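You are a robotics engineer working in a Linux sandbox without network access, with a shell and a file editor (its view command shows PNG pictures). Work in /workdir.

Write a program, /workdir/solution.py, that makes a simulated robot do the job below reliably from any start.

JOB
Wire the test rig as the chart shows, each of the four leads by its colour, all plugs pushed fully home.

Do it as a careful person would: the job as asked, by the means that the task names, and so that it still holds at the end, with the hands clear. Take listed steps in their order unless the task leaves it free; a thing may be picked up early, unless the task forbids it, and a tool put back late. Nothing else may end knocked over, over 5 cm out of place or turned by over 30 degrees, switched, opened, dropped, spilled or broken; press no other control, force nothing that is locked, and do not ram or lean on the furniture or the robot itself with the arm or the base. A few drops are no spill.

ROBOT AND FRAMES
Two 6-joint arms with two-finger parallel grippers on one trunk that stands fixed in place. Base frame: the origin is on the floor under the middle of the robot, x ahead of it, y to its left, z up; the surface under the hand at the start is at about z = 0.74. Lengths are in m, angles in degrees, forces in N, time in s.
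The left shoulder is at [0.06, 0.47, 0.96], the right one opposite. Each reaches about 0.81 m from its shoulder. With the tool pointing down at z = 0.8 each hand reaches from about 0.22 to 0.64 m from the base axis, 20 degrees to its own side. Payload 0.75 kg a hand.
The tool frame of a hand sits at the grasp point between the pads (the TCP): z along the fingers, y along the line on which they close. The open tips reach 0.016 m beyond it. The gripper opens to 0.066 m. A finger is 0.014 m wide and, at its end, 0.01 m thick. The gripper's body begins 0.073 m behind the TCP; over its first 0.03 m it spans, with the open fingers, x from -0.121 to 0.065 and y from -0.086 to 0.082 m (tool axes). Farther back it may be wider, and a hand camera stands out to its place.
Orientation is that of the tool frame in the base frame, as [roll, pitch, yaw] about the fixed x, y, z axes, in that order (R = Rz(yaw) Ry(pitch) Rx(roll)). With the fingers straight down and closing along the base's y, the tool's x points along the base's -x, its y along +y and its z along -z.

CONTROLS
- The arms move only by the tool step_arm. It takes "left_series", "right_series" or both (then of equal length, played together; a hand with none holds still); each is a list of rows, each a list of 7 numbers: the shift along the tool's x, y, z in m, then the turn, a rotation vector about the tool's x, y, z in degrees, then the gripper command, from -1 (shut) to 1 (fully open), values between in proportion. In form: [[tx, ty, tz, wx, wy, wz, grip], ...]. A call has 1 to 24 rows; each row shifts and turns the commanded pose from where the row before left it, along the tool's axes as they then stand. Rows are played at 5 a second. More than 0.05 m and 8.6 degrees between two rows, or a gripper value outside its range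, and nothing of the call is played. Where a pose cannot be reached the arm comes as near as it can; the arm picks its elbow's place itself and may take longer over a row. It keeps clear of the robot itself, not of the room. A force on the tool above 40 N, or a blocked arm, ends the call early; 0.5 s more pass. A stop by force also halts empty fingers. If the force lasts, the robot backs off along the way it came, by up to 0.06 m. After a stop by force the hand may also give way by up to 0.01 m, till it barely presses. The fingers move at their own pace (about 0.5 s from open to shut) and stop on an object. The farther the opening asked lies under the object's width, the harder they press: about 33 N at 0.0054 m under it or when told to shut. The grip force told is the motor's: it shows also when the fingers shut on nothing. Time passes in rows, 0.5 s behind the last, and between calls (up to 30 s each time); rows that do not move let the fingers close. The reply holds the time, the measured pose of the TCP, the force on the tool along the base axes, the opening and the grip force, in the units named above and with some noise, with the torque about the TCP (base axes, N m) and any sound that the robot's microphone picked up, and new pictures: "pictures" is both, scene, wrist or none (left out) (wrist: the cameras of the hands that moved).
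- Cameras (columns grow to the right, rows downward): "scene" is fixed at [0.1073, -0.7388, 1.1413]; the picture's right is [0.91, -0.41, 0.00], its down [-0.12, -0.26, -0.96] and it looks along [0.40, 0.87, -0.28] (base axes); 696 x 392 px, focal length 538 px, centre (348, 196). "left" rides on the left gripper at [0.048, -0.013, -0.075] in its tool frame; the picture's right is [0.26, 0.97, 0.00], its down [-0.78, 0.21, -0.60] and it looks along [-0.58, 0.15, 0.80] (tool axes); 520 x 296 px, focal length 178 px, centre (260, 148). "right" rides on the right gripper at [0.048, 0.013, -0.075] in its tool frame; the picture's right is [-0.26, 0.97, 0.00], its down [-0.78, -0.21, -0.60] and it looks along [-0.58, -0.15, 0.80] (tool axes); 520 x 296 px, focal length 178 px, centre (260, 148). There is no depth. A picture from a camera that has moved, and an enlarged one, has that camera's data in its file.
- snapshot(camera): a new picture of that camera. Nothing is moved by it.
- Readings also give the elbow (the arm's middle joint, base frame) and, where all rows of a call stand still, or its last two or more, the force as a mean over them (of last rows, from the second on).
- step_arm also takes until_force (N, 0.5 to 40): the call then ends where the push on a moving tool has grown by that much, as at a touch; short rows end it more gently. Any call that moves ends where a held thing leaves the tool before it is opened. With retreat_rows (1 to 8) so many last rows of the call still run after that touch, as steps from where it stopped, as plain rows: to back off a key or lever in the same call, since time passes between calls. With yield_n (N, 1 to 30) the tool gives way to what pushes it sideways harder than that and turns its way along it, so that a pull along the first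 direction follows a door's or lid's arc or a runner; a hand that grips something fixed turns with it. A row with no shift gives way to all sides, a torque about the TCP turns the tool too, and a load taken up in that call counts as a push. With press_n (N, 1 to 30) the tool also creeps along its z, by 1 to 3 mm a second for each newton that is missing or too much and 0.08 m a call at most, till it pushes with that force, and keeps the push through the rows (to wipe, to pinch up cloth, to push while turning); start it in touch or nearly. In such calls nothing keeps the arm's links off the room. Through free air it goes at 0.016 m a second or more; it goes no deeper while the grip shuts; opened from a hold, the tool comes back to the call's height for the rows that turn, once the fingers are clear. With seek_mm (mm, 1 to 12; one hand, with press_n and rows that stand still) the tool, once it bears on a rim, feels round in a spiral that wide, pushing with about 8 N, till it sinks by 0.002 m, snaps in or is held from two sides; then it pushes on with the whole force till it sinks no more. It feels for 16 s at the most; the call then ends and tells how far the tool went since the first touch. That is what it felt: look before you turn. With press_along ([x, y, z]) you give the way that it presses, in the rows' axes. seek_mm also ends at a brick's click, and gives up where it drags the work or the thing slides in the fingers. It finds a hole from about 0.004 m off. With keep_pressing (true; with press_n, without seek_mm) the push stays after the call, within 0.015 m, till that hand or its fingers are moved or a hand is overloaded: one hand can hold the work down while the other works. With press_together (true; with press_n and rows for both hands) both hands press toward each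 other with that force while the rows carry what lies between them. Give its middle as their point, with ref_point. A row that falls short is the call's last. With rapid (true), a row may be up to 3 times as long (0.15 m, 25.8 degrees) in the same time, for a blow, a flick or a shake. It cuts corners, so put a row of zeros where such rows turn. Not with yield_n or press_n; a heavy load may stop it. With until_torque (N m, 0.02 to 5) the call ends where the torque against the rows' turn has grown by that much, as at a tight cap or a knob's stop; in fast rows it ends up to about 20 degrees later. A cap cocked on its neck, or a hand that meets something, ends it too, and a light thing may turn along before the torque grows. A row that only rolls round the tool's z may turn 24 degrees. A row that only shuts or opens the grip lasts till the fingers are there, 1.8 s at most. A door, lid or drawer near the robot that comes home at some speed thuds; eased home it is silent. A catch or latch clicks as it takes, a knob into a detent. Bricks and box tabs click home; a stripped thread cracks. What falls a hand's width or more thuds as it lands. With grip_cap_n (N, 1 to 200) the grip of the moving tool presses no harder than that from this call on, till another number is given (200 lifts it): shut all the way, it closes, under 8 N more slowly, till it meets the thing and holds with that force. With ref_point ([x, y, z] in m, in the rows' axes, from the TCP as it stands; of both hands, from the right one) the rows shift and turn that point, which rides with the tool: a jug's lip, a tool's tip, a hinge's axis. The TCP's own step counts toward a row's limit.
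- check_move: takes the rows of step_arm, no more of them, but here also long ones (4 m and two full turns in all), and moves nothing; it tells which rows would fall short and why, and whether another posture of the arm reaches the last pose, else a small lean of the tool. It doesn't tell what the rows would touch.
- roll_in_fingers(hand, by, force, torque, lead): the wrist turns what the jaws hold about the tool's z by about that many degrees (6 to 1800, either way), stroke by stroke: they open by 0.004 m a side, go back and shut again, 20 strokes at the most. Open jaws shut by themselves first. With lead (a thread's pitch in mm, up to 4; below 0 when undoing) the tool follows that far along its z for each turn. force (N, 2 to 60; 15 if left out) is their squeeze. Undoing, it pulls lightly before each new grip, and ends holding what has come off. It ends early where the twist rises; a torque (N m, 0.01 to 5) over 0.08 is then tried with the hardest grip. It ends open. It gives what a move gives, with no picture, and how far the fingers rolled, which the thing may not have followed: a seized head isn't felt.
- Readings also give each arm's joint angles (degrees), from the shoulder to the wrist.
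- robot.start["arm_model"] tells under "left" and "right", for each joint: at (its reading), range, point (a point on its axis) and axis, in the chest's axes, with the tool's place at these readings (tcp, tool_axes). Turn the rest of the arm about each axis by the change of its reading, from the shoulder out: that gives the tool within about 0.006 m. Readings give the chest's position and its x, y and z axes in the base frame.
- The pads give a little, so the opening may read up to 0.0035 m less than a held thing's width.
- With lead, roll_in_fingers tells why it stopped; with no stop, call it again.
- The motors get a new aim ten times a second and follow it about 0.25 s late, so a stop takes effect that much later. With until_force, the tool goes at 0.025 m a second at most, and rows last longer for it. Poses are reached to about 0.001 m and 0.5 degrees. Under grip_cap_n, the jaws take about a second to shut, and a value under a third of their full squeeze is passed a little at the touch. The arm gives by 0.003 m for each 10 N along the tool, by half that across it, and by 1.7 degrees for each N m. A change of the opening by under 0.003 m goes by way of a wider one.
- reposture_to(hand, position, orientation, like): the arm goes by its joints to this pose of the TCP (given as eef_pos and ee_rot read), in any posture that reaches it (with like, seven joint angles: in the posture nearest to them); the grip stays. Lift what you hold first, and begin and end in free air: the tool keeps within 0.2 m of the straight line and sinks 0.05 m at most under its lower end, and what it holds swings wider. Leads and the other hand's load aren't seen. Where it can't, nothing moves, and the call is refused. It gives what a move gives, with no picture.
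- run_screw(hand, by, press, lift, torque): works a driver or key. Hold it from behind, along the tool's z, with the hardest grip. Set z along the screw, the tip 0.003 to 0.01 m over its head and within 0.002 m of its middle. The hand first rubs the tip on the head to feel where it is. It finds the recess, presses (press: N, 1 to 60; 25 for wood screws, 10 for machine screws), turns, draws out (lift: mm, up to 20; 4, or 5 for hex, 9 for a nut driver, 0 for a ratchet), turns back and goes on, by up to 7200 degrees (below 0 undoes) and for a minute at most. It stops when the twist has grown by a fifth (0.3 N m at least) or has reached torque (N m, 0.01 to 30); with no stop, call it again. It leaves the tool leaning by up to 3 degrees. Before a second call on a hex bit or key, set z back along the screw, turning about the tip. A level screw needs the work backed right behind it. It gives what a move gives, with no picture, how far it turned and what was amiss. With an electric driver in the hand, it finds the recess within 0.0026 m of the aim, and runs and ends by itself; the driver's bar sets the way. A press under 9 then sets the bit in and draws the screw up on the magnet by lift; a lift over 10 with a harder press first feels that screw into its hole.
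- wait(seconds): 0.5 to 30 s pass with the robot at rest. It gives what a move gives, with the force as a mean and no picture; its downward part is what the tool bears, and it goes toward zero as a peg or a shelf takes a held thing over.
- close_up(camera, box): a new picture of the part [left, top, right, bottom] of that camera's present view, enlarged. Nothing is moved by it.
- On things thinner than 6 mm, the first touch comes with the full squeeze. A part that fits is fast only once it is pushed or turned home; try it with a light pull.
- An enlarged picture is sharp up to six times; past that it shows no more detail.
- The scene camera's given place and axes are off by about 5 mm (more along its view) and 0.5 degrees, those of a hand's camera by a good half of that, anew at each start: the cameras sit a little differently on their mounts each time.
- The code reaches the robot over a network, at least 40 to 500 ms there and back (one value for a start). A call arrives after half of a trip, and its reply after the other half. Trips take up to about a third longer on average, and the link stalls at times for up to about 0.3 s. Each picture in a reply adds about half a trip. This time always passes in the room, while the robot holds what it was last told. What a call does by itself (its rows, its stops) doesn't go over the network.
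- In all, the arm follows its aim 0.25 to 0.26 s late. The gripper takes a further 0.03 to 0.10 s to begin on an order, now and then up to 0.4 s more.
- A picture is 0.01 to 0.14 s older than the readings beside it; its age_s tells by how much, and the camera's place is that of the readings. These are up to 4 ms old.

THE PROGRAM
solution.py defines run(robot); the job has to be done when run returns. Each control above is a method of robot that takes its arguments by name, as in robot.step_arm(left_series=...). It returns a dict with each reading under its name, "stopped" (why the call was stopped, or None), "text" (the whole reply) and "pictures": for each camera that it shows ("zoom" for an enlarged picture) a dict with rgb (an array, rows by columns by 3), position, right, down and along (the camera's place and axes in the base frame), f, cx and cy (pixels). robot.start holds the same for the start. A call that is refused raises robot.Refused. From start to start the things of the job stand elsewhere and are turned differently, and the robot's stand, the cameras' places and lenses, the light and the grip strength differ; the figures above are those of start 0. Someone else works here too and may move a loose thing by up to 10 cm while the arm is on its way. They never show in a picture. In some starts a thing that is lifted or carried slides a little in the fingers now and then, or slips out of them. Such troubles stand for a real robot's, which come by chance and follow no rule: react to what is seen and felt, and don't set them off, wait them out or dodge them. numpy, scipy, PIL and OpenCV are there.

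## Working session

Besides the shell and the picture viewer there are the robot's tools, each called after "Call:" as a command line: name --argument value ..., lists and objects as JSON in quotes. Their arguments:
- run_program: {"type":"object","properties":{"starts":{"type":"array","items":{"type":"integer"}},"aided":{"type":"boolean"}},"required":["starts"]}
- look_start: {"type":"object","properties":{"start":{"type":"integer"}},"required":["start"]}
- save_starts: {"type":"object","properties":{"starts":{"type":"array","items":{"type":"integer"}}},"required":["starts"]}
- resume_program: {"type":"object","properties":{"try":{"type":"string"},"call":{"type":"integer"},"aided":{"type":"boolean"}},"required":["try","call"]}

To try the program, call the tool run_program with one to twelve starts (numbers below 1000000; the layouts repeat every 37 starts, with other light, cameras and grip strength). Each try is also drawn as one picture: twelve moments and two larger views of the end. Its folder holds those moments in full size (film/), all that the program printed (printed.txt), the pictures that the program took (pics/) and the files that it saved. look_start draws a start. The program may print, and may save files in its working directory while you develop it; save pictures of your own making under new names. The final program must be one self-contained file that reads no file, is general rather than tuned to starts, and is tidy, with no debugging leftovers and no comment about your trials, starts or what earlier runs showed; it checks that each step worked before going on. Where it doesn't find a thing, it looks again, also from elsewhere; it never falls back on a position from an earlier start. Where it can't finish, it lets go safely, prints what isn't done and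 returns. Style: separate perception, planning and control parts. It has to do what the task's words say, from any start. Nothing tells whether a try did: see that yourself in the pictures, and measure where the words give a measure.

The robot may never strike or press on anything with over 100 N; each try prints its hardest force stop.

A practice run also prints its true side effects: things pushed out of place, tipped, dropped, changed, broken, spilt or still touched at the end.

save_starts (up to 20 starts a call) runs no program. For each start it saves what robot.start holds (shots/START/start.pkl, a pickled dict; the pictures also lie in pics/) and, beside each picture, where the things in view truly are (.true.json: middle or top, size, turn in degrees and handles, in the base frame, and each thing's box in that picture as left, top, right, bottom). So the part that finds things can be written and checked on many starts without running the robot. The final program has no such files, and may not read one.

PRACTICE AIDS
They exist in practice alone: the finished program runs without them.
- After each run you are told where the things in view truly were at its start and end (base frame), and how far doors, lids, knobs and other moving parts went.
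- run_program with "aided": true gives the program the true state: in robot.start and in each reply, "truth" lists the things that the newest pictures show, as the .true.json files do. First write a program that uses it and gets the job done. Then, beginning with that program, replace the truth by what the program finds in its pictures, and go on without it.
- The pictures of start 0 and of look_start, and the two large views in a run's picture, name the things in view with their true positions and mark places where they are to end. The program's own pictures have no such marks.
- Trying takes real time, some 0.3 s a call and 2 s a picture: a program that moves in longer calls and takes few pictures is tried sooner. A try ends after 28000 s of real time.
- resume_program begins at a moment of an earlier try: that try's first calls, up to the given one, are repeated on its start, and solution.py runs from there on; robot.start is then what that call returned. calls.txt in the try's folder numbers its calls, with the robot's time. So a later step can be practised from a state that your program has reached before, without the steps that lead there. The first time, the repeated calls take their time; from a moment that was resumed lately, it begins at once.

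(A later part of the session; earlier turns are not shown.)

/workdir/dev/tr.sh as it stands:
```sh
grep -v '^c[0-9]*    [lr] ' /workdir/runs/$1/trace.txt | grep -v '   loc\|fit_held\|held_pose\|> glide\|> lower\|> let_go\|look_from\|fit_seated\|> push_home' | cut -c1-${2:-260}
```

```bash
cd /workdir; sh dev/tr.sh 031_start89 190 | grep -v 'plan_entry\|= plan ->\|in_line'; cd runs;  python -c "
import cv2,numpy as np,glob
fs=[f for f in sorted(glob.glob('031_start89/ov/*')) if ('find' in f or 'trace' in f)]
print(len(fs))
im=[cv2.resize(cv2.imread(f),(416,237),interpolation=cv2.INTER_AREA) for f in fs][:20]
while len(im)%4: im.append(im[0]*0)
cv2.imwrite('/tmp/a.png',np.vstack([np.hstack(im[i:i+4]) for i in range(0,len(im),4)]))"
```

```text
c0 mount left True [ 47.2  -8.5 -74. ]
c0 mount right True [ 52.8  12.1 -76.4]
c5 = loose_plugs -> []
c5 = choose_move -> None
c9 = loose_plugs -> []
c9 = choose_move -> None
c12 = loose_plugs -> []
c12 = choose_move -> None
c12 > inspect .
c17 = gaps -> {'BOOT JIG +': 0.9, 'BOOT JIG -': 0.1}
c21 = gaps -> {'DC SUPPLY +': 0.1, 'DC SUPPLY -': -0.1, 'DC SUPPLY USB': -0.2}
c26 = gaps -> {'METER IN': -0.6, 'METER OUT': None}
c29 = gaps -> {'PHONE PORT': -0.2}
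c29 > tug . METER OUT
c33 = plan_tug -> grasp right lean5 back19 ease9 oc(-154.7,-150.0,2.2 y56 p-0.0 r0) s1.00 room20/20 to (-171.6,-207.6,2.2 y56 p-0.0 r0)
c36 > pick right oc(-154.7,-150.0,2.2 y56 p-0.0 r0) s1.00 room20/20 (-19.0,0.0,14.3 y180 p5.0 r180) [., ., ., ., ., ., ., ., ., ., .]
c47 > drag right (-171.6,-207.6,2.2 y56 p-0.0 r0)
c55 = choose_move -> None
c59 = loose_plugs -> []
c59 = choose_move -> None
c62 = loose_plugs -> [ow(-29.2,-142.0,4.0 y-14 p0.1 r0) s0.87 room10/20 under-white107]
c62 = choose_move -> [ow(-29.2,-142.0,4.0 y-14 p0.1 r0) s0.87 room10/20 under-white107, METER OUT, False]
c65 = loose_plugs -> [ow(-33.5,-145.0,3.9 y-2 p0.0 r0) s0.57 room0/20 FOULED]
c65 = look_closer -> ow(-33.5,-145.0,3.9 y-2 p0.0 r0) s0.57 room0/20 FOULED
c65 = plan_relay -> grasp right lean25 back19 ease12 ow(-33.5,-145.0,3.9 y-2 p0.0 r0) s0.57 room0/20 FOULED to (-70.0,-166.0,4.0 y0 p-0.0 r0)
c65 > pick right ow(-33.5,-145.0,3.9 y-2 p0.0 r0) s0.57 room0/20 FOULED (-19.0,0.0,13.4 y180 p25.0 r180) [., ., ., ., ., ., ., ., ., ., .]
c79 > unhook right [., ., ., ., ., ., ., ., ., ., .]
c80 > lay_down right (-70.0,-166.0,4.0 y0 p-0.0 r0)
c93 = loose_plugs -> [ow(-58.5,-161.9,4.1 y-1 p-0.0 r-0) s0.99 room3/20 under-white70]
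c93 = choose_move -> [ow(-58.5,-161.9,4.1 y-1 p-0.0 r-0) s0.99 room3/20 under-white70, METER OUT, False]
c97 = loose_plugs -> [ow(-58.3,-160.2,4.5 y0 p-0.4 r1) s0.88 room1/20]
c97 = look_closer -> ow(-58.3,-160.2,4.5 y0 p-0.4 r1) s0.88 room1/20
c97 > pick right ow(-58.3,-160.2,4.5 y0 p-0.4 r1) s0.88 room1/20 (-19.0,0.0,13.4 y180 p25.0 r180) [., ., ., ., ., ., ., ., ., ., .]
c112 > slide right (-41.3,-160.0,18.9 y-180 p25.0 r180) [-36.   -0.3  -0. ]
c123 !! pick the plug is not in the fingers
c128 = loose_plugs -> [ow(-90.6,-113.8,3.9 y27 p0.2 r-0) s0.90 room20/3]
c128 = choose_move -> [ow(-90.6,-113.8,3.9 y27 p0.2 r-0) s0.90 room20/3, METER OUT, False]
c131 = loose_plugs -> [ow(-89.8,-113.9,3.8 y27 p0.0 r-1) s0.91 room20/3]
c131 = look_closer -> ow(-89.8,-113.9,3.8 y27 p0.0 r-1) s0.91 room20/3
c131 > pick right ow(-89.8,-113.9,3.8 y27 p0.0 r-1) s0.91 room20/3 (-19.0,0.0,13.4 y180 p20.0 r180) [., ., ., ., ., ., ., ., ., ., .]
c141 > slide right (-91.0,-113.6,18.9 y-153 p20.0 r180) [-16.   -8.2  -0. ]
c147 > insert right METER OUT
c167 = push_home -> True
c169 > inspect .
c174 = gaps -> {'BOOT JIG +': 0.7, 'BOOT JIG -': -0.0}
c178 = gaps -> {'DC SUPPLY +': 0.1, 'DC SUPPLY -': -0.1, 'DC SUPPLY USB': -0.2}
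c183 = gaps -> {'METER IN': None, 'METER OUT': -0.2}
c186 = gaps -> {'PHONE PORT': -0.2}
c186 > reseat . METER IN 0.0000
c189 > pick right wn(0.0,-126.0,40.0 y0 p-0.0 r0) s1.00 room20/20 (-19.0,0.0,14.1 y180 p25.0 r180) [., ., ., ., ., ., ., ., ., ., .]
c198 !! pick the plug is not in the fingers
c200 !! reseat the plug is not in the fingers
c200 = choose_move -> None
c204 = loose_plugs -> [wn(-6.3,-160.6,3.3 y15 p0.1 r-0) s0.88 room20/4 under-orange59]
c204 = choose_move -> [wn(-6.3,-160.6,3.3 y15 p0.1 r-0) s0.88 room20/4 under-orange59, METER IN, False]
c204 = plan_relay -> None
c204 = plan_drag -> grasp right lean-5 back19 ease8 wc(-120.8,-175.5,2.2 y-21 p-0.0 r0) s1.00 room20/3 to (-184.6,-106.1,2.2 y-36 p-0.0 r0)
c207 > pick right wc(-120.8,-175.5,2.2 y-21 p-0.0 r0) s1.00 room20/3 (-19.0,0.0,14.3 y180 p-5.0 r180) [., ., ., ., ., ., ., ., ., ., .]
c220 > drag right (-184.6,-106.1,2.2 y-36 p-0.0 r0)
c231 = loose_plugs -> [wn(-103.7,-193.8,3.3 y-56 p-0.0 r0) s0.98 room12/20]
c231 = choose_move -> [wn(-103.7,-193.8,3.3 y-56 p-0.0 r0) s0.98 room12/20, METER IN, False]
c234 = loose_plugs -> [wn(-104.4,-196.5,3.4 y-54 p0.1 r0) s0.82 room2/20]
c234 = look_closer -> wn(-104.4,-196.5,3.4 y-54 p0.1 r0) s0.82 room2/20
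c234 > pick right wn(-104.4,-196.5,3.4 y-54 p0.1 r0) s0.82 room2/20 (-19.0,0.0,14.1 y180 p25.0 r180) [., ., ., ., ., ., ., ., ., ., .]
c247 > slide right (-108.6,-190.8,19.0 y126 p25.0 r180) [-7.1  9.7 -0. ]
c252 > insert right METER IN
c256 !! insert the plug has slid too far in the fingers
c256 > draw_back right METER IN
c257 > lay_down right (-70.0,-126.0,3.3 y0 p-0.0 r0)
c270 = loose_plugs -> [wn(-76.1,-142.4,3.3 y-33 p0.1 r-0) s0.91 room20/20]
c270 = choose_move -> [wn(-76.1,-142.4,3.3 y-33 p0.1 r-0) s0.91 room20/20, METER IN, False]
c274 = loose_plugs -> [wn(-78.8,-142.2,3.5 y-33 p0.0 r0) s0.96 room20/20]
c274 = look_closer -> wn(-83.8,-138.9,3.5 y-33 p0.0 r0) s0.96 room20/20
c274 > pick right wn(-83.8,-138.9,3.5 y-33 p0.0 r0) s0.96 room20/20 (-19.0,0.0,14.1 y180 p25.0 r180) [., ., ., ., ., ., ., ., ., ., .]
c292 > insert right METER IN
c315 = push_home -> True
c317 > inspect .
c322 = gaps -> {'BOOT JIG +': 0.7, 'BOOT JIG -': 0.0}
c326 = gaps -> {'DC SUPPLY +': 0.0, 'DC SUPPLY -': -0.1, 'DC SUPPLY USB': -0.1}
c331 = gaps -> {'METER IN': -0.1, 'METER OUT': -0.1}
c335 = gaps -> {'PHONE PORT': -0.1}
16
```

View /tmp/a.png

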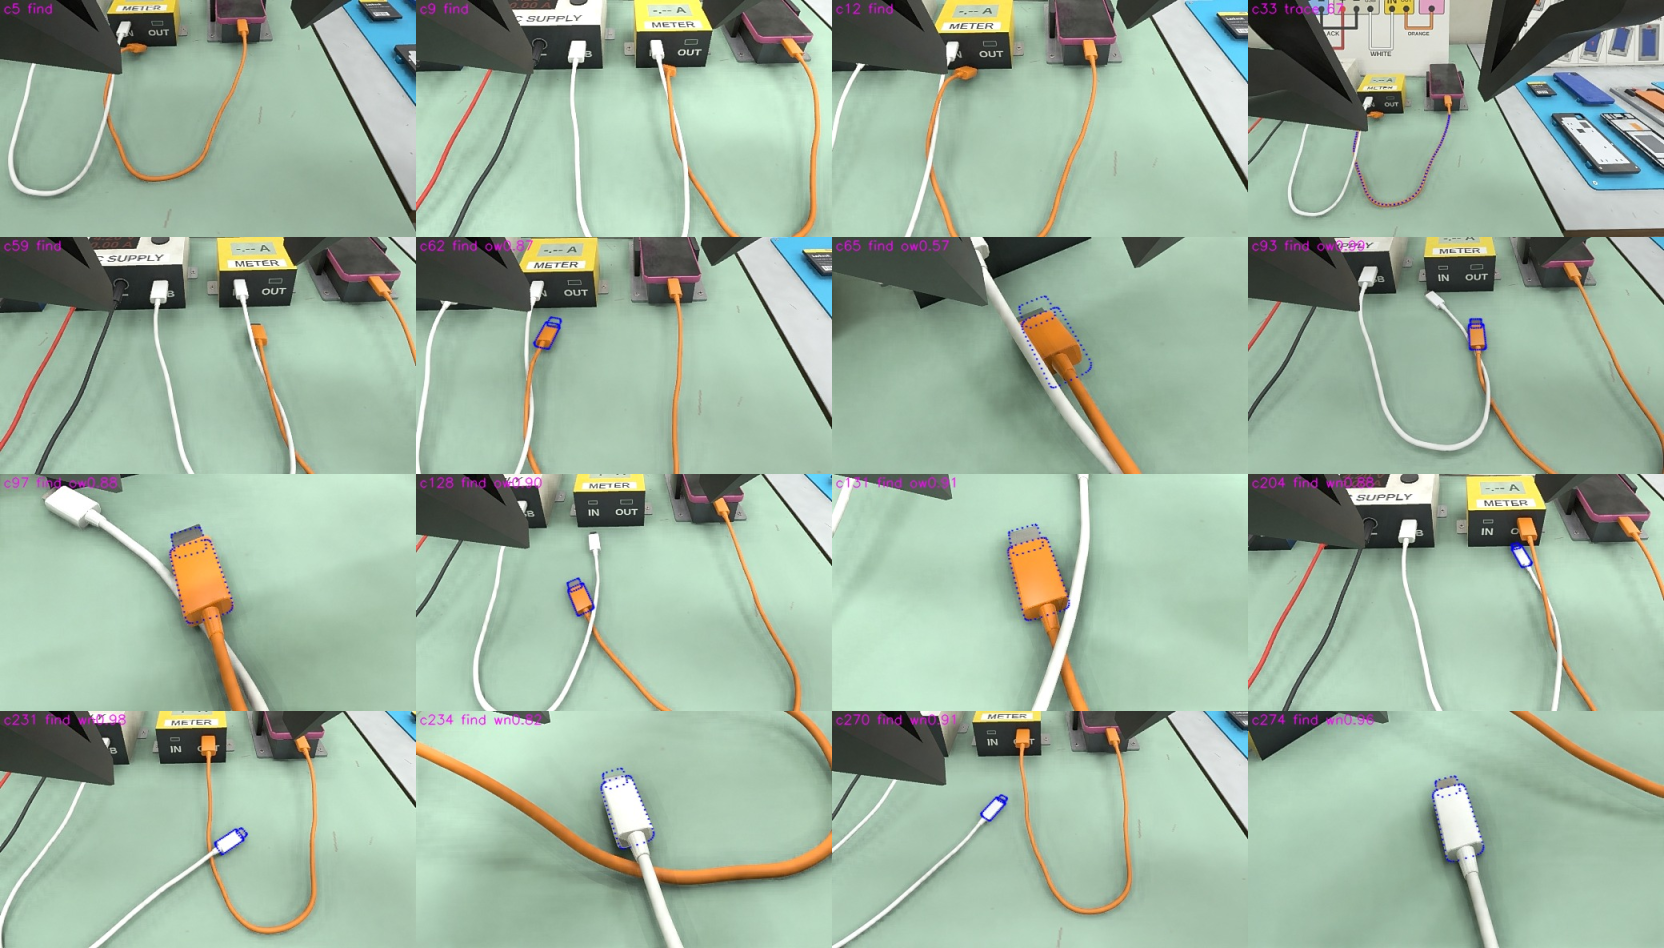

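```bash
cd /workdir; wc -l dev/src/*.py; cat dev/src/z_job.py
```

```text
   89 dev/src/a_geometry.py
  160 dev/src/b_models.py
  142 dev/src/c_fit.py
   89 dev/src/d_silhouette.py
  230 dev/src/e_plugs.py
  118 dev/src/k_kinematics.py
  227 dev/src/l_plan.py
  146 dev/src/m_arm.py
  109 dev/src/n_eye.py
  230 dev/src/o_hand.py
  229 dev/src/z_job.py
 1769 total
# ======================================================================================
# The job
# ======================================================================================

class Job:
    """Keeps track of the plugs and works through the chart."""

    FIRST_VIEWS = [(-0.11, 0.16), (-0.11, -0.04), (-0.11, -0.23)]
    MORE_VIEWS = [(x, y) for x in (-0.06, -0.18) for y in (0.3, 0.17, 0.04, -0.09, -0.22, -0.35)]
    TRIES = 10
    ROUNDS = 5
    PLAY = 0.001

    def __init__(self, robot):
        self.robot, self.hands = robot, [Hand(robot, side) for side in HANDS]
        self.sightings, self.missed, self.plugged, self.home, self.cleared = [], [], [], [], []
        self.failures, self.reaches, self.setbacks, self.reseated = Counter(), Counter(), Counter(), Counter()

    @property
    def empty(self):
        return [name for name in SOCKETS if name not in self.plugged]

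    @property
    def wanted(self):
        return [name for name in self.empty if self.failures[name] < self.TRIES]

    @property
    def seen(self):
        return likeliest(self.sightings, self.empty)

    def use(self, hand):
        for other in self.hands:
            if other is not hand:
                other.park()
        return hand

    def look_down(self, x, y, height):
        """Bring a hand's camera over a place."""
        view = plan_view(self.hands, x, y, height)
        self.use(view.hand).look_from(view.pose)
        return view.hand.eye

    def looks_for_rig(self):
        """The rig by the scene camera, again with the hands out of its way, then roughly by each hand's camera."""
        yield find_rig(Picture(self.robot.start["pictures"]["scene"])), False
        self.use(None)
        for _ in range(2):
            yield find_rig(Picture(self.robot.snapshot(camera="scene")["pictures"]["scene"])), False
        for y, hand in product((0.05, -0.05, 0.15), self.hands):
            self.use(hand).go(plan_view([hand], 0.44, y, 0.22).pose)
            yield hand.eye.search_rig(), True

    def locate_rig(self):
        for rig, rough in self.looks_for_rig():
            if rig is not None:
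                for hand in self.hands:
                    hand.arm.calibration = Calibration(hand.arm.kinematics, rig, rough)
                return
        raise Trouble("the test rig does not show")

    def survey(self, x, y):
        """Look at the mat round a place and bring the list of loose plugs up to date."""
        eye = self.look_down(x, y, 0.2)
        picture = eye.close((x - 0.01, y, 0), 2)
        found = eye.loose_plugs(picture, self.empty, self.plugged)
        self.sightings = ([plug for plug in self.sightings if not in_view(picture, eye.pose, plug)]
                          + [plug for plug in found if sum(alike(plug, other) for other in self.missed) < 2])

    def next_move(self):
        """What to do next; looks all over the mat while no plug is known."""
        for place in [None] + self.MORE_VIEWS:
            if place:
                self.attempt(None, self.survey, *place)
            move = choose_move(self.seen, self.wanted, self.plugged, self.failures, self.cleared)
            if move:
                return move
        return None

    def plan(self, hands, plug, name, aside):
        """A grasp that takes a plug to its socket, or else to a better place, by its cable if need be."""
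        others = [other for other in self.seen if other.colour != plug.colour or apart(other, plug) > 0.008]
        snagged = self.reaches[name] % 3 == 0
        return (snagged and plan_drag(hands, plug, name, others, self.plugged)
                or not aside and plan_connection(hands, plug, name, self.plugged)
                or plan_relay(hands, self.hands, plug, name, others, self.plugged)
                or plan_drag(hands, plug, name, others, self.plugged))

    def reach_for(self, grasp):
        if not grasp:
            raise Trouble("no hand reaches the plug")
        self.use(grasp.hand).hover(grasp.handle, grasp.grip)
        return grasp

    def look_closer(self, eye, plug, setback):
        """The plug as it shows from just above, set back by what earlier grips on it fell short."""
        names = [name for name in CHART[plug.colour] if name in self.empty]
        found = eye.loose_plugs(eye.close(spine(plug)[3], 3), names, self.plugged, plug)
        if not found or found[0].kind != plug.kind:
            self.missed.append(plug)
            raise Trouble("the plug is not where it was seen")
        return found[0]._replace(pose=found[0].pose @ frame((-setback, 0, 0)))

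    def connect(self, plug, name, aside):
        self.cleared += [name] * aside
        self.reaches[name] += 1
        grasp = self.reach_for(self.plan(self.hands, plug, name, aside))
        if grasp.handle is plug:
            plug = self.look_closer(grasp.hand.eye, plug, self.setbacks[name])
            under_lead = plug.fouled and any(overhang(plug, other) > 0.6 for other in self.plugged)
            aside = aside or under_lead and self.failures[name] < 4
            grasp = (self.plan([grasp.hand], plug, name, aside)
                     or self.reach_for(self.plan(self.hands, plug, name, aside)))
        self.carry_out(grasp, name)

    def tug(self, name):
        """Draw back the lead of a plug that does not show, so that the plug comes down on the open mat."""
        for twin in set(CHART[COLOUR_OF[name]]) & set(self.plugged):
            y = np.mean([socket_pose(end)[1, 3] for end in (name, twin, twin)])
            lead = self.look_down(-0.11, y, 0.2).lead_from(twin)
            self.carry_out(self.reach_for(plan_tug(self.hands, lead, self.plugged)), name)

    def carry_out(self, grasp, name):
        hand = grasp.hand
        try:
            hand.pick(grasp.handle, grasp.grip, obstacles(self.plugged))
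            self.reaches[name] = 0
            if grasp.handle.fouled:
                hand.unhook(obstacles(self.plugged))
            if grasp.place is None:
                hand.insert(name)
                self.plugged.append(name)
            else:
                (hand.drag if grasp.handle.kind == "cable" else hand.lay_down)(grasp.place)
                self.failures[name] += 0.5
        finally:
            self.setbacks[name] = np.clip(self.setbacks[name] + hand.shortfall, 0, 0.006)
            self.free(hand, name)

    def free(self, hand, name):
        """Leave the hand empty and clear; a plug that is not in its socket goes back on the mat."""
        try:
            if hand.held and name not in self.plugged and hand.arm.opening > 0.002:
                hand.draw_back(name)
                plug = hand.held._replace(pose=hand.arm.pose @ hand.held.pose)
                others = [other for other in self.seen if other.colour != plug.colour]
                places = resting_places(plug, name, others, socket_pose(name)[1, 3])
                hand.lay_down(max(places[:10], key=lambda place: hand.arm.margin(place.pose @ hand.grip) > 0).pose)
        finally:
            hand.let_go()

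    def attempt(self, name, step, *arguments):
        try:
            step(*arguments)
        except Trouble as trouble:
            self.failures[name] += 1
            print(f"{name or 'Looking round'}: {trouble}")

    def connect_all(self):
        while self.wanted:
            move = self.next_move()
            if move is None:
                break
            plug, name, _ = move
            twins = [other for other in self.seen if other.colour == plug.colour and other is not plug]
            self.attempt(name, self.connect, *move)
            if self.wanted:
                x, y, _ = spine(twins[0] if twins and name in self.plugged else plug)[6]
                self.sightings = [other for other in self.sightings if other.colour != plug.colour]
                self.attempt(None, self.survey, np.clip(x, -0.14, -0.09), y)

    def reseat(self, name, out):
        """Push home a plug that may stand out of its socket; if one push has not helped, take it out again."""
        plug = Plug(COLOUR_OF[name], SOCKETS[name].kind, moved(socket_pose(name), (-out, 0, 0)))
        self.plugged.remove(name)
        grasp = plan_grasp(self.hands, plug, [socket_pose(name)], obstacles(self.plugged))
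        if grasp is None:
            raise Trouble("no hand reaches the plug")
        hand = self.use(grasp.hand)
        hand.hover(plug._replace(pose=raised(plug.pose, -0.025)), grasp.grip)
        try:
            hand.pick(plug, grasp.grip, obstacles(self.plugged), on_mat=False)
            self.reseated[name] += 1
            if self.reseated[name] != 2:
                self.plugged.append(name)
                hand.push_home(name, snapped=out < 0.003)
        finally:
            self.free(hand, name)

    def is_home(self, name, out):
        """A plug that was pushed again may be hidden, or seem to stand out by the pictures' error."""
        if self.reseated[name]:
            return out is None or out < 1.5 * self.PLAY
        return out is not None and out < self.PLAY

    def inspect(self):
        """Look at every socket, and push in each plug that is not seen to be home."""
        gaps = {}
        for device, (y, *_) in DEVICES.items():
            names = [name for name, socket in SOCKETS.items() if socket.device == device]
            gaps.update(self.look_down(0.045, y * MM, 0.15).gaps(names))
        self.plugged = [name for name, out in gaps.items() if out is not None or name in self.plugged]
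        self.home = [name for name in self.plugged if self.is_home(name, gaps[name])]
        for name in [name for name in self.plugged if name not in self.home]:
            self.attempt(name, self.reseat, name, gaps[name] or 0.0)

    def work(self):
        self.locate_rig()
        for place in self.FIRST_VIEWS:
            self.attempt(None, self.survey, *place)
        for _ in range(self.ROUNDS):
            self.connect_all()
            unseen = self.wanted
            self.attempt(None, self.inspect)
            if not self.wanted and self.home == self.plugged:
                return
            for name in [name for name in unseen if name in self.wanted]:
                self.attempt(name, self.tug, name)
        self.connect_all()


def run(robot):
    job = Job(robot)
    try:
        job.work()
        job.use(None)
    except Trouble as trouble:
        print(f"Stopped: {trouble}")
    missing = [name for name in SOCKETS if name not in job.home]
    print("Not done: " + ", ".join(missing) if missing else "All eight plugs are home.")
```

```bash
cd /workdir; cat dev/src/o_hand.py dev/src/m_arm.py
```

```text
# ======================================================================================
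# Control: what a hand does with a plug
# ======================================================================================

class Hand:
    """`held` is the plug in the fingers, with its pose on the tool, and `grip` the planned grip on it.

    `shortfall` tells how much nearer to its nose than planned the plug was first seen to be held.
    """
    DOWN = np.array([0.0, 0.0, -1.0])
    FINGERTIPS = frame((0, 0, 0.013))
    # Where to aim, beside and above a socket's middle, in one try after another.
    AIMS = np.array([(0, 0), (0, 0), (0, 1), (0, -1), (1, 0), (-1, 0)]) * MM
    PUSHES = (16, 19, 21, 23, 23, 16)

    def __init__(self, robot, side):
        self.side, self.parked = side, False
        self.arm = Arm(robot, side)
        self.eye = Eye(self.arm)
        self.held, self.grip, self.shortfall = None, None, 0.0

    def go(self, target):
        """Move the empty hand there, over the devices and the leads."""
        self.parked, here = False, self.arm.pose
        ways = [raised(pose, TRAVEL_Z - pose[2, 3]) for pose in (here, target) if pose[2, 3] < TRAVEL_Z]
        self.arm.travel(*ways, target, step=0.035)
        self.arm.settle()

    def park(self):
        if not self.parked:
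            place = frame((0.33, 0.42 if self.side == "left" else -0.42, 1.0), tool_axes(0, 0))
            self.go(inverse(self.arm.calibration.rig) @ place)
            self.parked = True

    def look_from(self, pose):
        self.rise()
        self.arm.ask_opening(FULL_OPENING)
        self.go(pose)
        return self.eye.look()

    def rise(self):
        if self.arm.pose[2, 3] < TRAVEL_Z - 0.02:
            self.arm.travel(raised(self.arm.pose, TRAVEL_Z - self.arm.pose[2, 3]), step=0.02)

    def hover(self, plug, grip):
        """Go over a plug and look at the rig from there."""
        self.arm.ask_opening(SHAPES[plug.kind].width * MM + 0.02)
        self.go(hover_over(plug, grip))
        self.eye.look()

    def pick(self, plug, grip, solids, on_mat=True):
        """Lower the fingers round a plug and shut them; on the mat, just above where they have felt it.

        If other leads lie close by, the fingers come down farther ahead and slide back along the plug.
        """
        arm, width, self.shortfall = self.arm, SHAPES[plug.kind].width * MM, 0.0
        ahead, room = plan_entry(arm, plug, grip, solids)
        left, right = side_gaps(plug._replace(room=room))
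        target = levelled(plug.pose) @ moved(grip, (ahead, (left - right) / 2, 0))
        arm.ask_opening(width + left + right)
        arm.travel(raised(target, 0.02), step=0.012)
        if on_mat:
            self.lower(raised(target, -0.003))
            target = raised(target, arm.pose[2, 3] - target[2, 3] + 0.001)
            if target[2, 3] - (plug.pose @ grip)[2, 3] > 0.008:
                raise Trouble("the fingers came down on something")
            arm.travel(raised(target, 0.006), step=0.006)
        self.lower(target)
        if ahead:
            self.slide(target, -ahead * levelled(plug.pose)[:3, 0])
        pose = inverse(arm.pose) @ plug.pose
        pose[1, 3] = 0
        arm.set_opening(0)
        self.check_grip(plug.kind)
        self.held, self.grip, arm.sounds = plug._replace(pose=pose), grip, ""

    def unhook(self, solids):
        """Draw the held plug backward over the mat, so that no lead is lifted on its nose."""
        arm = self.arm
        way = -0.03 * (arm.pose @ self.held.pose)[:3, 0]
        target = moved(arm.pose, (*way[:2], 0.005))
        if arm.margin(target) > 0 and hand_is_clear(arm, target, arm.opening, solids, 0.003):
            arm.travel(raised(arm.pose, 0.005), target, step=0.008)

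    def lower(self, target):
        """Creep down to a pose or until something bears the hand."""
        arm, tip = self.arm, self.FINGERTIPS
        bearing, before = np.clip(arm.force[2], 2.5, 5) + 3.5, np.inf
        for _ in range(20):
            miss = arm.miss(target, tip)
            height, aside = -miss[2], np.linalg.norm(miss[:2])
            if height < 0.0006 or arm.force[2] > bearing:
                return
            step = 0.8 * miss
            stride = 0.001 if aside > 0.002 and 0.01 < height < 0.017 else 0.004 if height > 0.01 else 0.0025
            step[2] = -min(stride, height + 0.0001)
            arm.correct(step, line_weights(self.DOWN, 2, 0.6, 1.2), tip, 0.2 if height < before - 0.0002 else 0.05)
            before = height

    def slide(self, start, way):
        """Creep over the mat along `way`, nudging aside the leads that the fingers meet."""
        arm, target, along = self.arm, moved(start, way), unit(way)
        for _ in range(15):
            miss = arm.miss(target, self.FINGERTIPS)
            left = miss[:3] @ along
            if left < 0.0008:
                return
            step = 0.8 * miss
            step[:3] += along * (min(left, 0.004) - 0.8 * left)
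            arm.correct(step, line_weights(along, 1.5, 0.6, 1.2), self.FINGERTIPS)

    def check_grip(self, kind):
        if not -0.0036 < self.arm.opening - SHAPES[kind].width * MM < 0.0015:
            raise Trouble("the plug is not in the fingers")

    def look_at_held(self, name):
        """Locate the rig and the plug in the fingers, and make sure that it can still be pushed home."""
        self.check_grip(self.held.kind)
        if not self.eye.look([carry(self.held.pose, np.concatenate(PLUG_SOLIDS[self.held.kind]))]):
            raise Trouble("the rig does not show")
        pose = self.eye.held_pose(self.held)
        if pose is None:
            raise Trouble("the plug does not show in the fingers")
        self.held = self.held._replace(pose=pose)
        self.shortfall = self.shortfall or inverse(pose)[0, 3] - self.grip[0, 3]
        home = self.holding_at(socket_pose(name))
        if self.arm.margin(home) < -5 * DEG or not hand_is_clear(self.arm, home, self.arm.opening, DEVICE_SOLIDS, 0):
            raise Trouble("the plug has slid too far in the fingers")

    def holding_at(self, pose):
        """The tool pose that puts the held plug at `pose`."""
        return pose @ inverse(self.held.pose)

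    def carry_to(self, target):
        ways = [moved(pose, (min(CARRY_X - pose[0, 3], 0), 0, CARRY_Z - pose[2, 3])) for pose in (self.arm.pose, target)]
        self.arm.travel(*ways, target, step=0.015)

    def approach(self, name, depth):
        """Where the held plug's tip is to be, from a socket's mouth, at each depth.

        The way follows the camera's line of sight, along which the pictures tell least.
        """
        tool = self.holding_at(socket_pose(name))
        sight = tool[:3, :3] @ (self.held.pose @ tip_of(self.held.kind) - self.eye.mount)[:3, 3]
        slope = np.maximum(sight[1:] / sight[0], -0.85)
        return np.r_[depth, slope * (depth if depth < 0 else depth / 2)]

    def glide(self, name, aim, goal):
        """Steer the held plug's tip toward a socket until it is `goal` deep or meets something.

        Once the tip may touch, the steering to the sides is limited, lest it lever the plug out again.
        """
        arm, tip, drag, steered = self.arm, self.held.pose @ tip_of(self.held.kind), 6.0, np.zeros(3)
        mouth = self.holding_at(moved(before_socket(name, 0), (0, *aim)))
        way = unit(self.approach(name, -1)) * -1
        for _ in range(25):
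            miss = arm.miss(mouth, tip)
            depth = -miss[0]
            if depth < -0.003:
                drag = np.clip(-arm.force[0], drag, 11)
            if depth > goal or -arm.force[0] > drag + 7:
                return
            aside = miss[:3] + self.approach(name, depth)
            aside -= way * (aside @ way)
            if depth > -0.001:
                aside *= np.linalg.norm(steered + aside) < 0.005
                steered += aside
            stride = 0.004 if depth < -0.011 else 0.0007 if np.abs(aside).max() > 0.0008 and depth > -0.004 else 0.0016
            ahead = self.approach(name, depth + stride) - self.approach(name, depth)
            arm.correct(np.r_[0.8 * aside + ahead, 0.8 * miss[3:]], line_weights(way, 1.5, 0.3, 0.7), tip)

    def in_line(self, name):
        miss = self.arm.miss(self.holding_at(socket_pose(name)), self.held.pose @ tip_of(self.held.kind))
        return np.abs(miss[1:3]).max() < 0.003

    def push_home(self, name, snapped=False):
        """Push the plug into a socket. True if it has snapped in and goes no deeper."""
        arm, home, done = self.arm, self.holding_at(socket_pose(name)), False
        miss = arm.miss(home, self.held.pose)
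        for newtons in self.PUSHES:
            arm.press(self.PUSHES[0] if snapped else newtons)
            before, miss = miss, arm.miss(home, self.held.pose)
            snapped, at_rest = snapped or "snap" in arm.sounds, before[0] - miss[0] < 0.001
            done = snapped and (at_rest or miss[0] < -0.002) and miss[0] < 0.005
            entered = snapped or miss[0] < 0.6 * SHAPES[self.held.kind].nose * MM
            astray = np.abs(miss[1:3]).max() > (0.006 if entered else 0.004) or arm.reply["stopped"]
            if done or at_rest and not entered or astray and not snapped:
                break
        arm.ease_off()
        return done

    def insert(self, name):
        for count, aim in enumerate(self.AIMS):
            start = self.holding_at(moved(before_socket(name, 0), self.approach(name, -STANDOFF)))
            if count:
                self.arm.travel(start, step=0.008)
            else:
                self.carry_to(start)
            self.arm.sounds = ""
            for goal in (-0.006, 0.0025):
                self.look_at_held(name)
                self.glide(name, aim, goal)
            if self.in_line(name) and self.push_home(name):
                return
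            self.draw_back(name)
        raise Trouble("the plug does not go in")

    def draw_back(self, name):
        depth = -self.arm.miss(self.holding_at(before_socket(name, 0)), self.held.pose)[0]
        self.arm.travel(moved(self.arm.pose, (-max(depth, 0) - 0.012, 0, 0)), step=0.006)

    def lay_down(self, pose):
        self.carry_to(raised(pose @ self.grip, 0.02))
        self.lower(raised(pose @ self.grip, 0.003))
        self.held = None

    def drag(self, pose):
        """Pull the held piece of cable to a place, low over the mat, unless it holds fast."""
        self.held = None
        self.arm.travel(raised(self.arm.pose, 0.012), raised(pose @ self.grip, 0.012), step=0.008, until_force=22)
        self.lower(raised(pose @ self.grip, 0.003))

    def let_go(self):
        """Open the fingers a little and lift them clear."""
        arm = self.arm
        if arm.force[2] > 6:
            arm.travel(raised(arm.pose, 0.003))
        arm.set_opening(max(arm.opening, 0.009) + 0.01)
        self.held = None
        arm.travel(moved(arm.pose, (-0.005, 0, 0.03)), moved(arm.pose, (-0.01, 0, TRAVEL_Z - arm.pose[2, 3])), step=0.012)
# ======================================================================================
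# Control: one arm
# ======================================================================================

FULL_OPENING = 0.066


class Trouble(Exception):
    """A step did not work."""


def between(start, end, step, angle):
    """Poses on the straight way from one pose to another, without the first."""
    way = gap(end, start)
    count = int(max(np.linalg.norm(way[:3]) / step, np.linalg.norm(way[3:]) / angle)) + 1
    return [moved(start, way * (k + 1) / count) for k in range(count)]


def line_weights(way, along, aside, angle):
    """Weights of a six-vector, from tolerances along a line and across it (mm) and for turns (degrees)."""
    weights = np.diag(1 / spread(aside, angle))
    weights[:3, :3] += (1 / along - 1 / aside) / MM * np.outer(unit(way), unit(way))
    return weights


class Arm:
    """Moves one hand. Targets are true poses in the rig's frame.

    Friction holds a joint until its command runs ahead by the joint's slack; `lead` is how
    much of that slack is taken up, and to which side.
    """
    SAG = np.array([0, -0.35, 0.05, 0, 0, 0]) * DEG

    def __init__(self, robot, side):
        self.robot, self.side = robot, side
        self.kinematics = Kinematics(robot.start, side)
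        self.calibration = Calibration(self.kinematics, frame((0, 0, BENCH_Z)))
        self.take(robot.start)
        self.aim, self.grip, self.lead, self.sounds = self.reading, 1.0, np.zeros(6), ""

    def take(self, reply):
        self.reply = reply
        self.joints = np.array(reply[self.side + "_joint angles"])[MOVING_JOINTS] * DEG
        self.reading, self.jacobian = self.kinematics.chain(self.joints)
        self.opening = reply[self.side + "_gripper_width"]

    @property
    def pose(self):
        return self.calibration.true_pose(self.reading)

    @property
    def slack(self):
        reach = np.linalg.norm((self.reading[:3, 3] - self.kinematics.points[1])[:2])
        return np.array([0.15, 0.35 + 1.4 * reach, 0.4, 0.2, 0.22, 0.25]) * DEG

    @property
    def force(self):
        return self.reply[self.side + "_contact_force"] @ self.calibration.rig[:3, :3]

    def margin(self, pose):
        return self.kinematics.margin(self.calibration.reading_for(pose, 1))

    def call(self, control, **arguments):
        try:
            return getattr(self.robot, control)(**arguments)
        except self.robot.Refused as refusal:
            raise Trouble(f"the robot refused: {refusal}") from refusal

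    def play(self, aims, may_stop=False, **options):
        """Send the commanded pose through `aims`."""
        for first in range(0, len(aims), 24):
            rows, path, before = [], [self.aim] + aims[first:first + 24], self.joints
            for start, end in zip(path, path[1:]):
                step = gap(inverse(start) @ end, np.eye(4))
                rows.append([*step[:3].tolist(), *(step[3:] / DEG).tolist(), self.grip])
            self.take(self.call("step_arm", **{self.side + "_series": rows, "pictures": "none", **options}))
            self.aim, self.sounds = path[-1], self.sounds + str(self.reply.get("heard", ""))
            if self.reply["stopped"]:
                self.aim, self.lead = self.reading, np.zeros(6)
                if may_stop:
                    return
                raise Trouble(f"the {self.side} arm was stopped: {self.reply['stopped']}")
            self.track_slack(path, self.joints - before)

    def track_slack(self, path, went):
        commands = [joints for joints in map(self.kinematics.joints, path) if joints is not None]
        steps = wrap(np.diff(commands, axis=0)) if len(commands) > 1 else np.zeros((1, 6))
        for step in steps:
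            self.lead = np.clip(self.lead + step, -self.slack, self.slack)
        if len(steps) == 1:
            sliding = (went * steps[0] > 0) & (np.abs(went) > 0.15 * DEG) & (np.abs(went) > 0.5 * np.abs(steps[0]))
            self.lead = np.where(sliding, np.sign(went) * self.slack, self.lead)

    def travel(self, *targets, step=0.03, **options):
        """Go in straight lines through these poses, with each joint's slack taken up ahead of it."""
        poses, aims, before, lead = [self.reading], [self.aim], self.joints, self.lead
        for target in targets:
            poses += between(poses[-1], self.calibration.reading_for(target), step, 6 * DEG)
        for pose in poses[1:]:
            joints = self.kinematics.joints(pose)
            if joints is not None:
                lead, before = np.clip(lead + 6 * wrap(joints - before), -self.slack, self.slack), joints
                pose = moved(pose, self.kinematics.chain(joints)[1] @ (lead + self.SAG))
            aims += between(aims[-1], pose, 0.048, 8.4 * DEG)
        self.play(aims[1:], **options)

    def miss(self, target, tip):
        """From the frame `tip` on the tool to where it is with the tool at `target`."""
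        return gap(target @ tip, self.pose @ tip)

    def correct(self, miss, weights, tip, least=0.2):
        """One small move of the frame `tip` on the tool. No joint reverses for under `least` times its slack."""
        jacobian = self.jacobian.copy()
        jacobian[:3] += np.cross(jacobian[3:].T, self.reading[:3, :3] @ tip[:3, 3]).T
        rows = weights @ np.kron(np.eye(2), self.calibration.rig[:3, :3].T) @ jacobian
        freedom = np.full(6, 4 * DEG)
        for _ in range(3):
            step = np.linalg.solve(rows.T @ rows + np.diag(freedom ** -2), rows.T @ weights @ miss)
            take_up = np.sign(step) * self.slack - self.lead
            freedom = np.where(np.abs(step) < least * np.abs(take_up), 1e-5, freedom)
        step = step + np.where(freedom > 1e-5, take_up, 0)
        commanded = self.kinematics.joints(self.aim)
        if commanded is None:
            raise Trouble(f"the {self.side} arm does not reach")
        aim = moved(self.aim, gap(self.kinematics.chain(commanded + step)[0], self.kinematics.chain(commanded)[0]))
        self.play(between(self.aim, aim, 0.04, 8 * DEG))

    def press(self, newtons):
        """Push toward the devices with a set force, giving way to the sides; a little upward, as the wrist dips."""
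        along = self.aim[:3, :3].T @ self.calibration.rig[:3, :3] @ unit(np.array([1, 0, 0.1]))
        self.play([self.aim] * 9, True, press_n=newtons, press_along=along.tolist(), yield_n=3)

    def ease_off(self):
        """End a push: at a stop by touch the robot takes its command back to where the tool is."""
        self.play([moved(self.aim, k * MM * self.calibration.rig[:3, 0]) for k in (1, 2, 3)], True, until_force=0.5)

    def settle(self):
        """After a long free move, bring the reckoned command in line with the readings."""
        self.aim = moved(self.aim, 0.6 * gap(moved(self.reading, self.jacobian @ (self.lead + self.SAG)), self.aim))

    def ask_opening(self, opening):
        self.grip = float(np.clip(2 * opening / FULL_OPENING - 1, -1, 1))

    def set_opening(self, opening):
        self.ask_opening(opening)
        self.play([self.aim])
```

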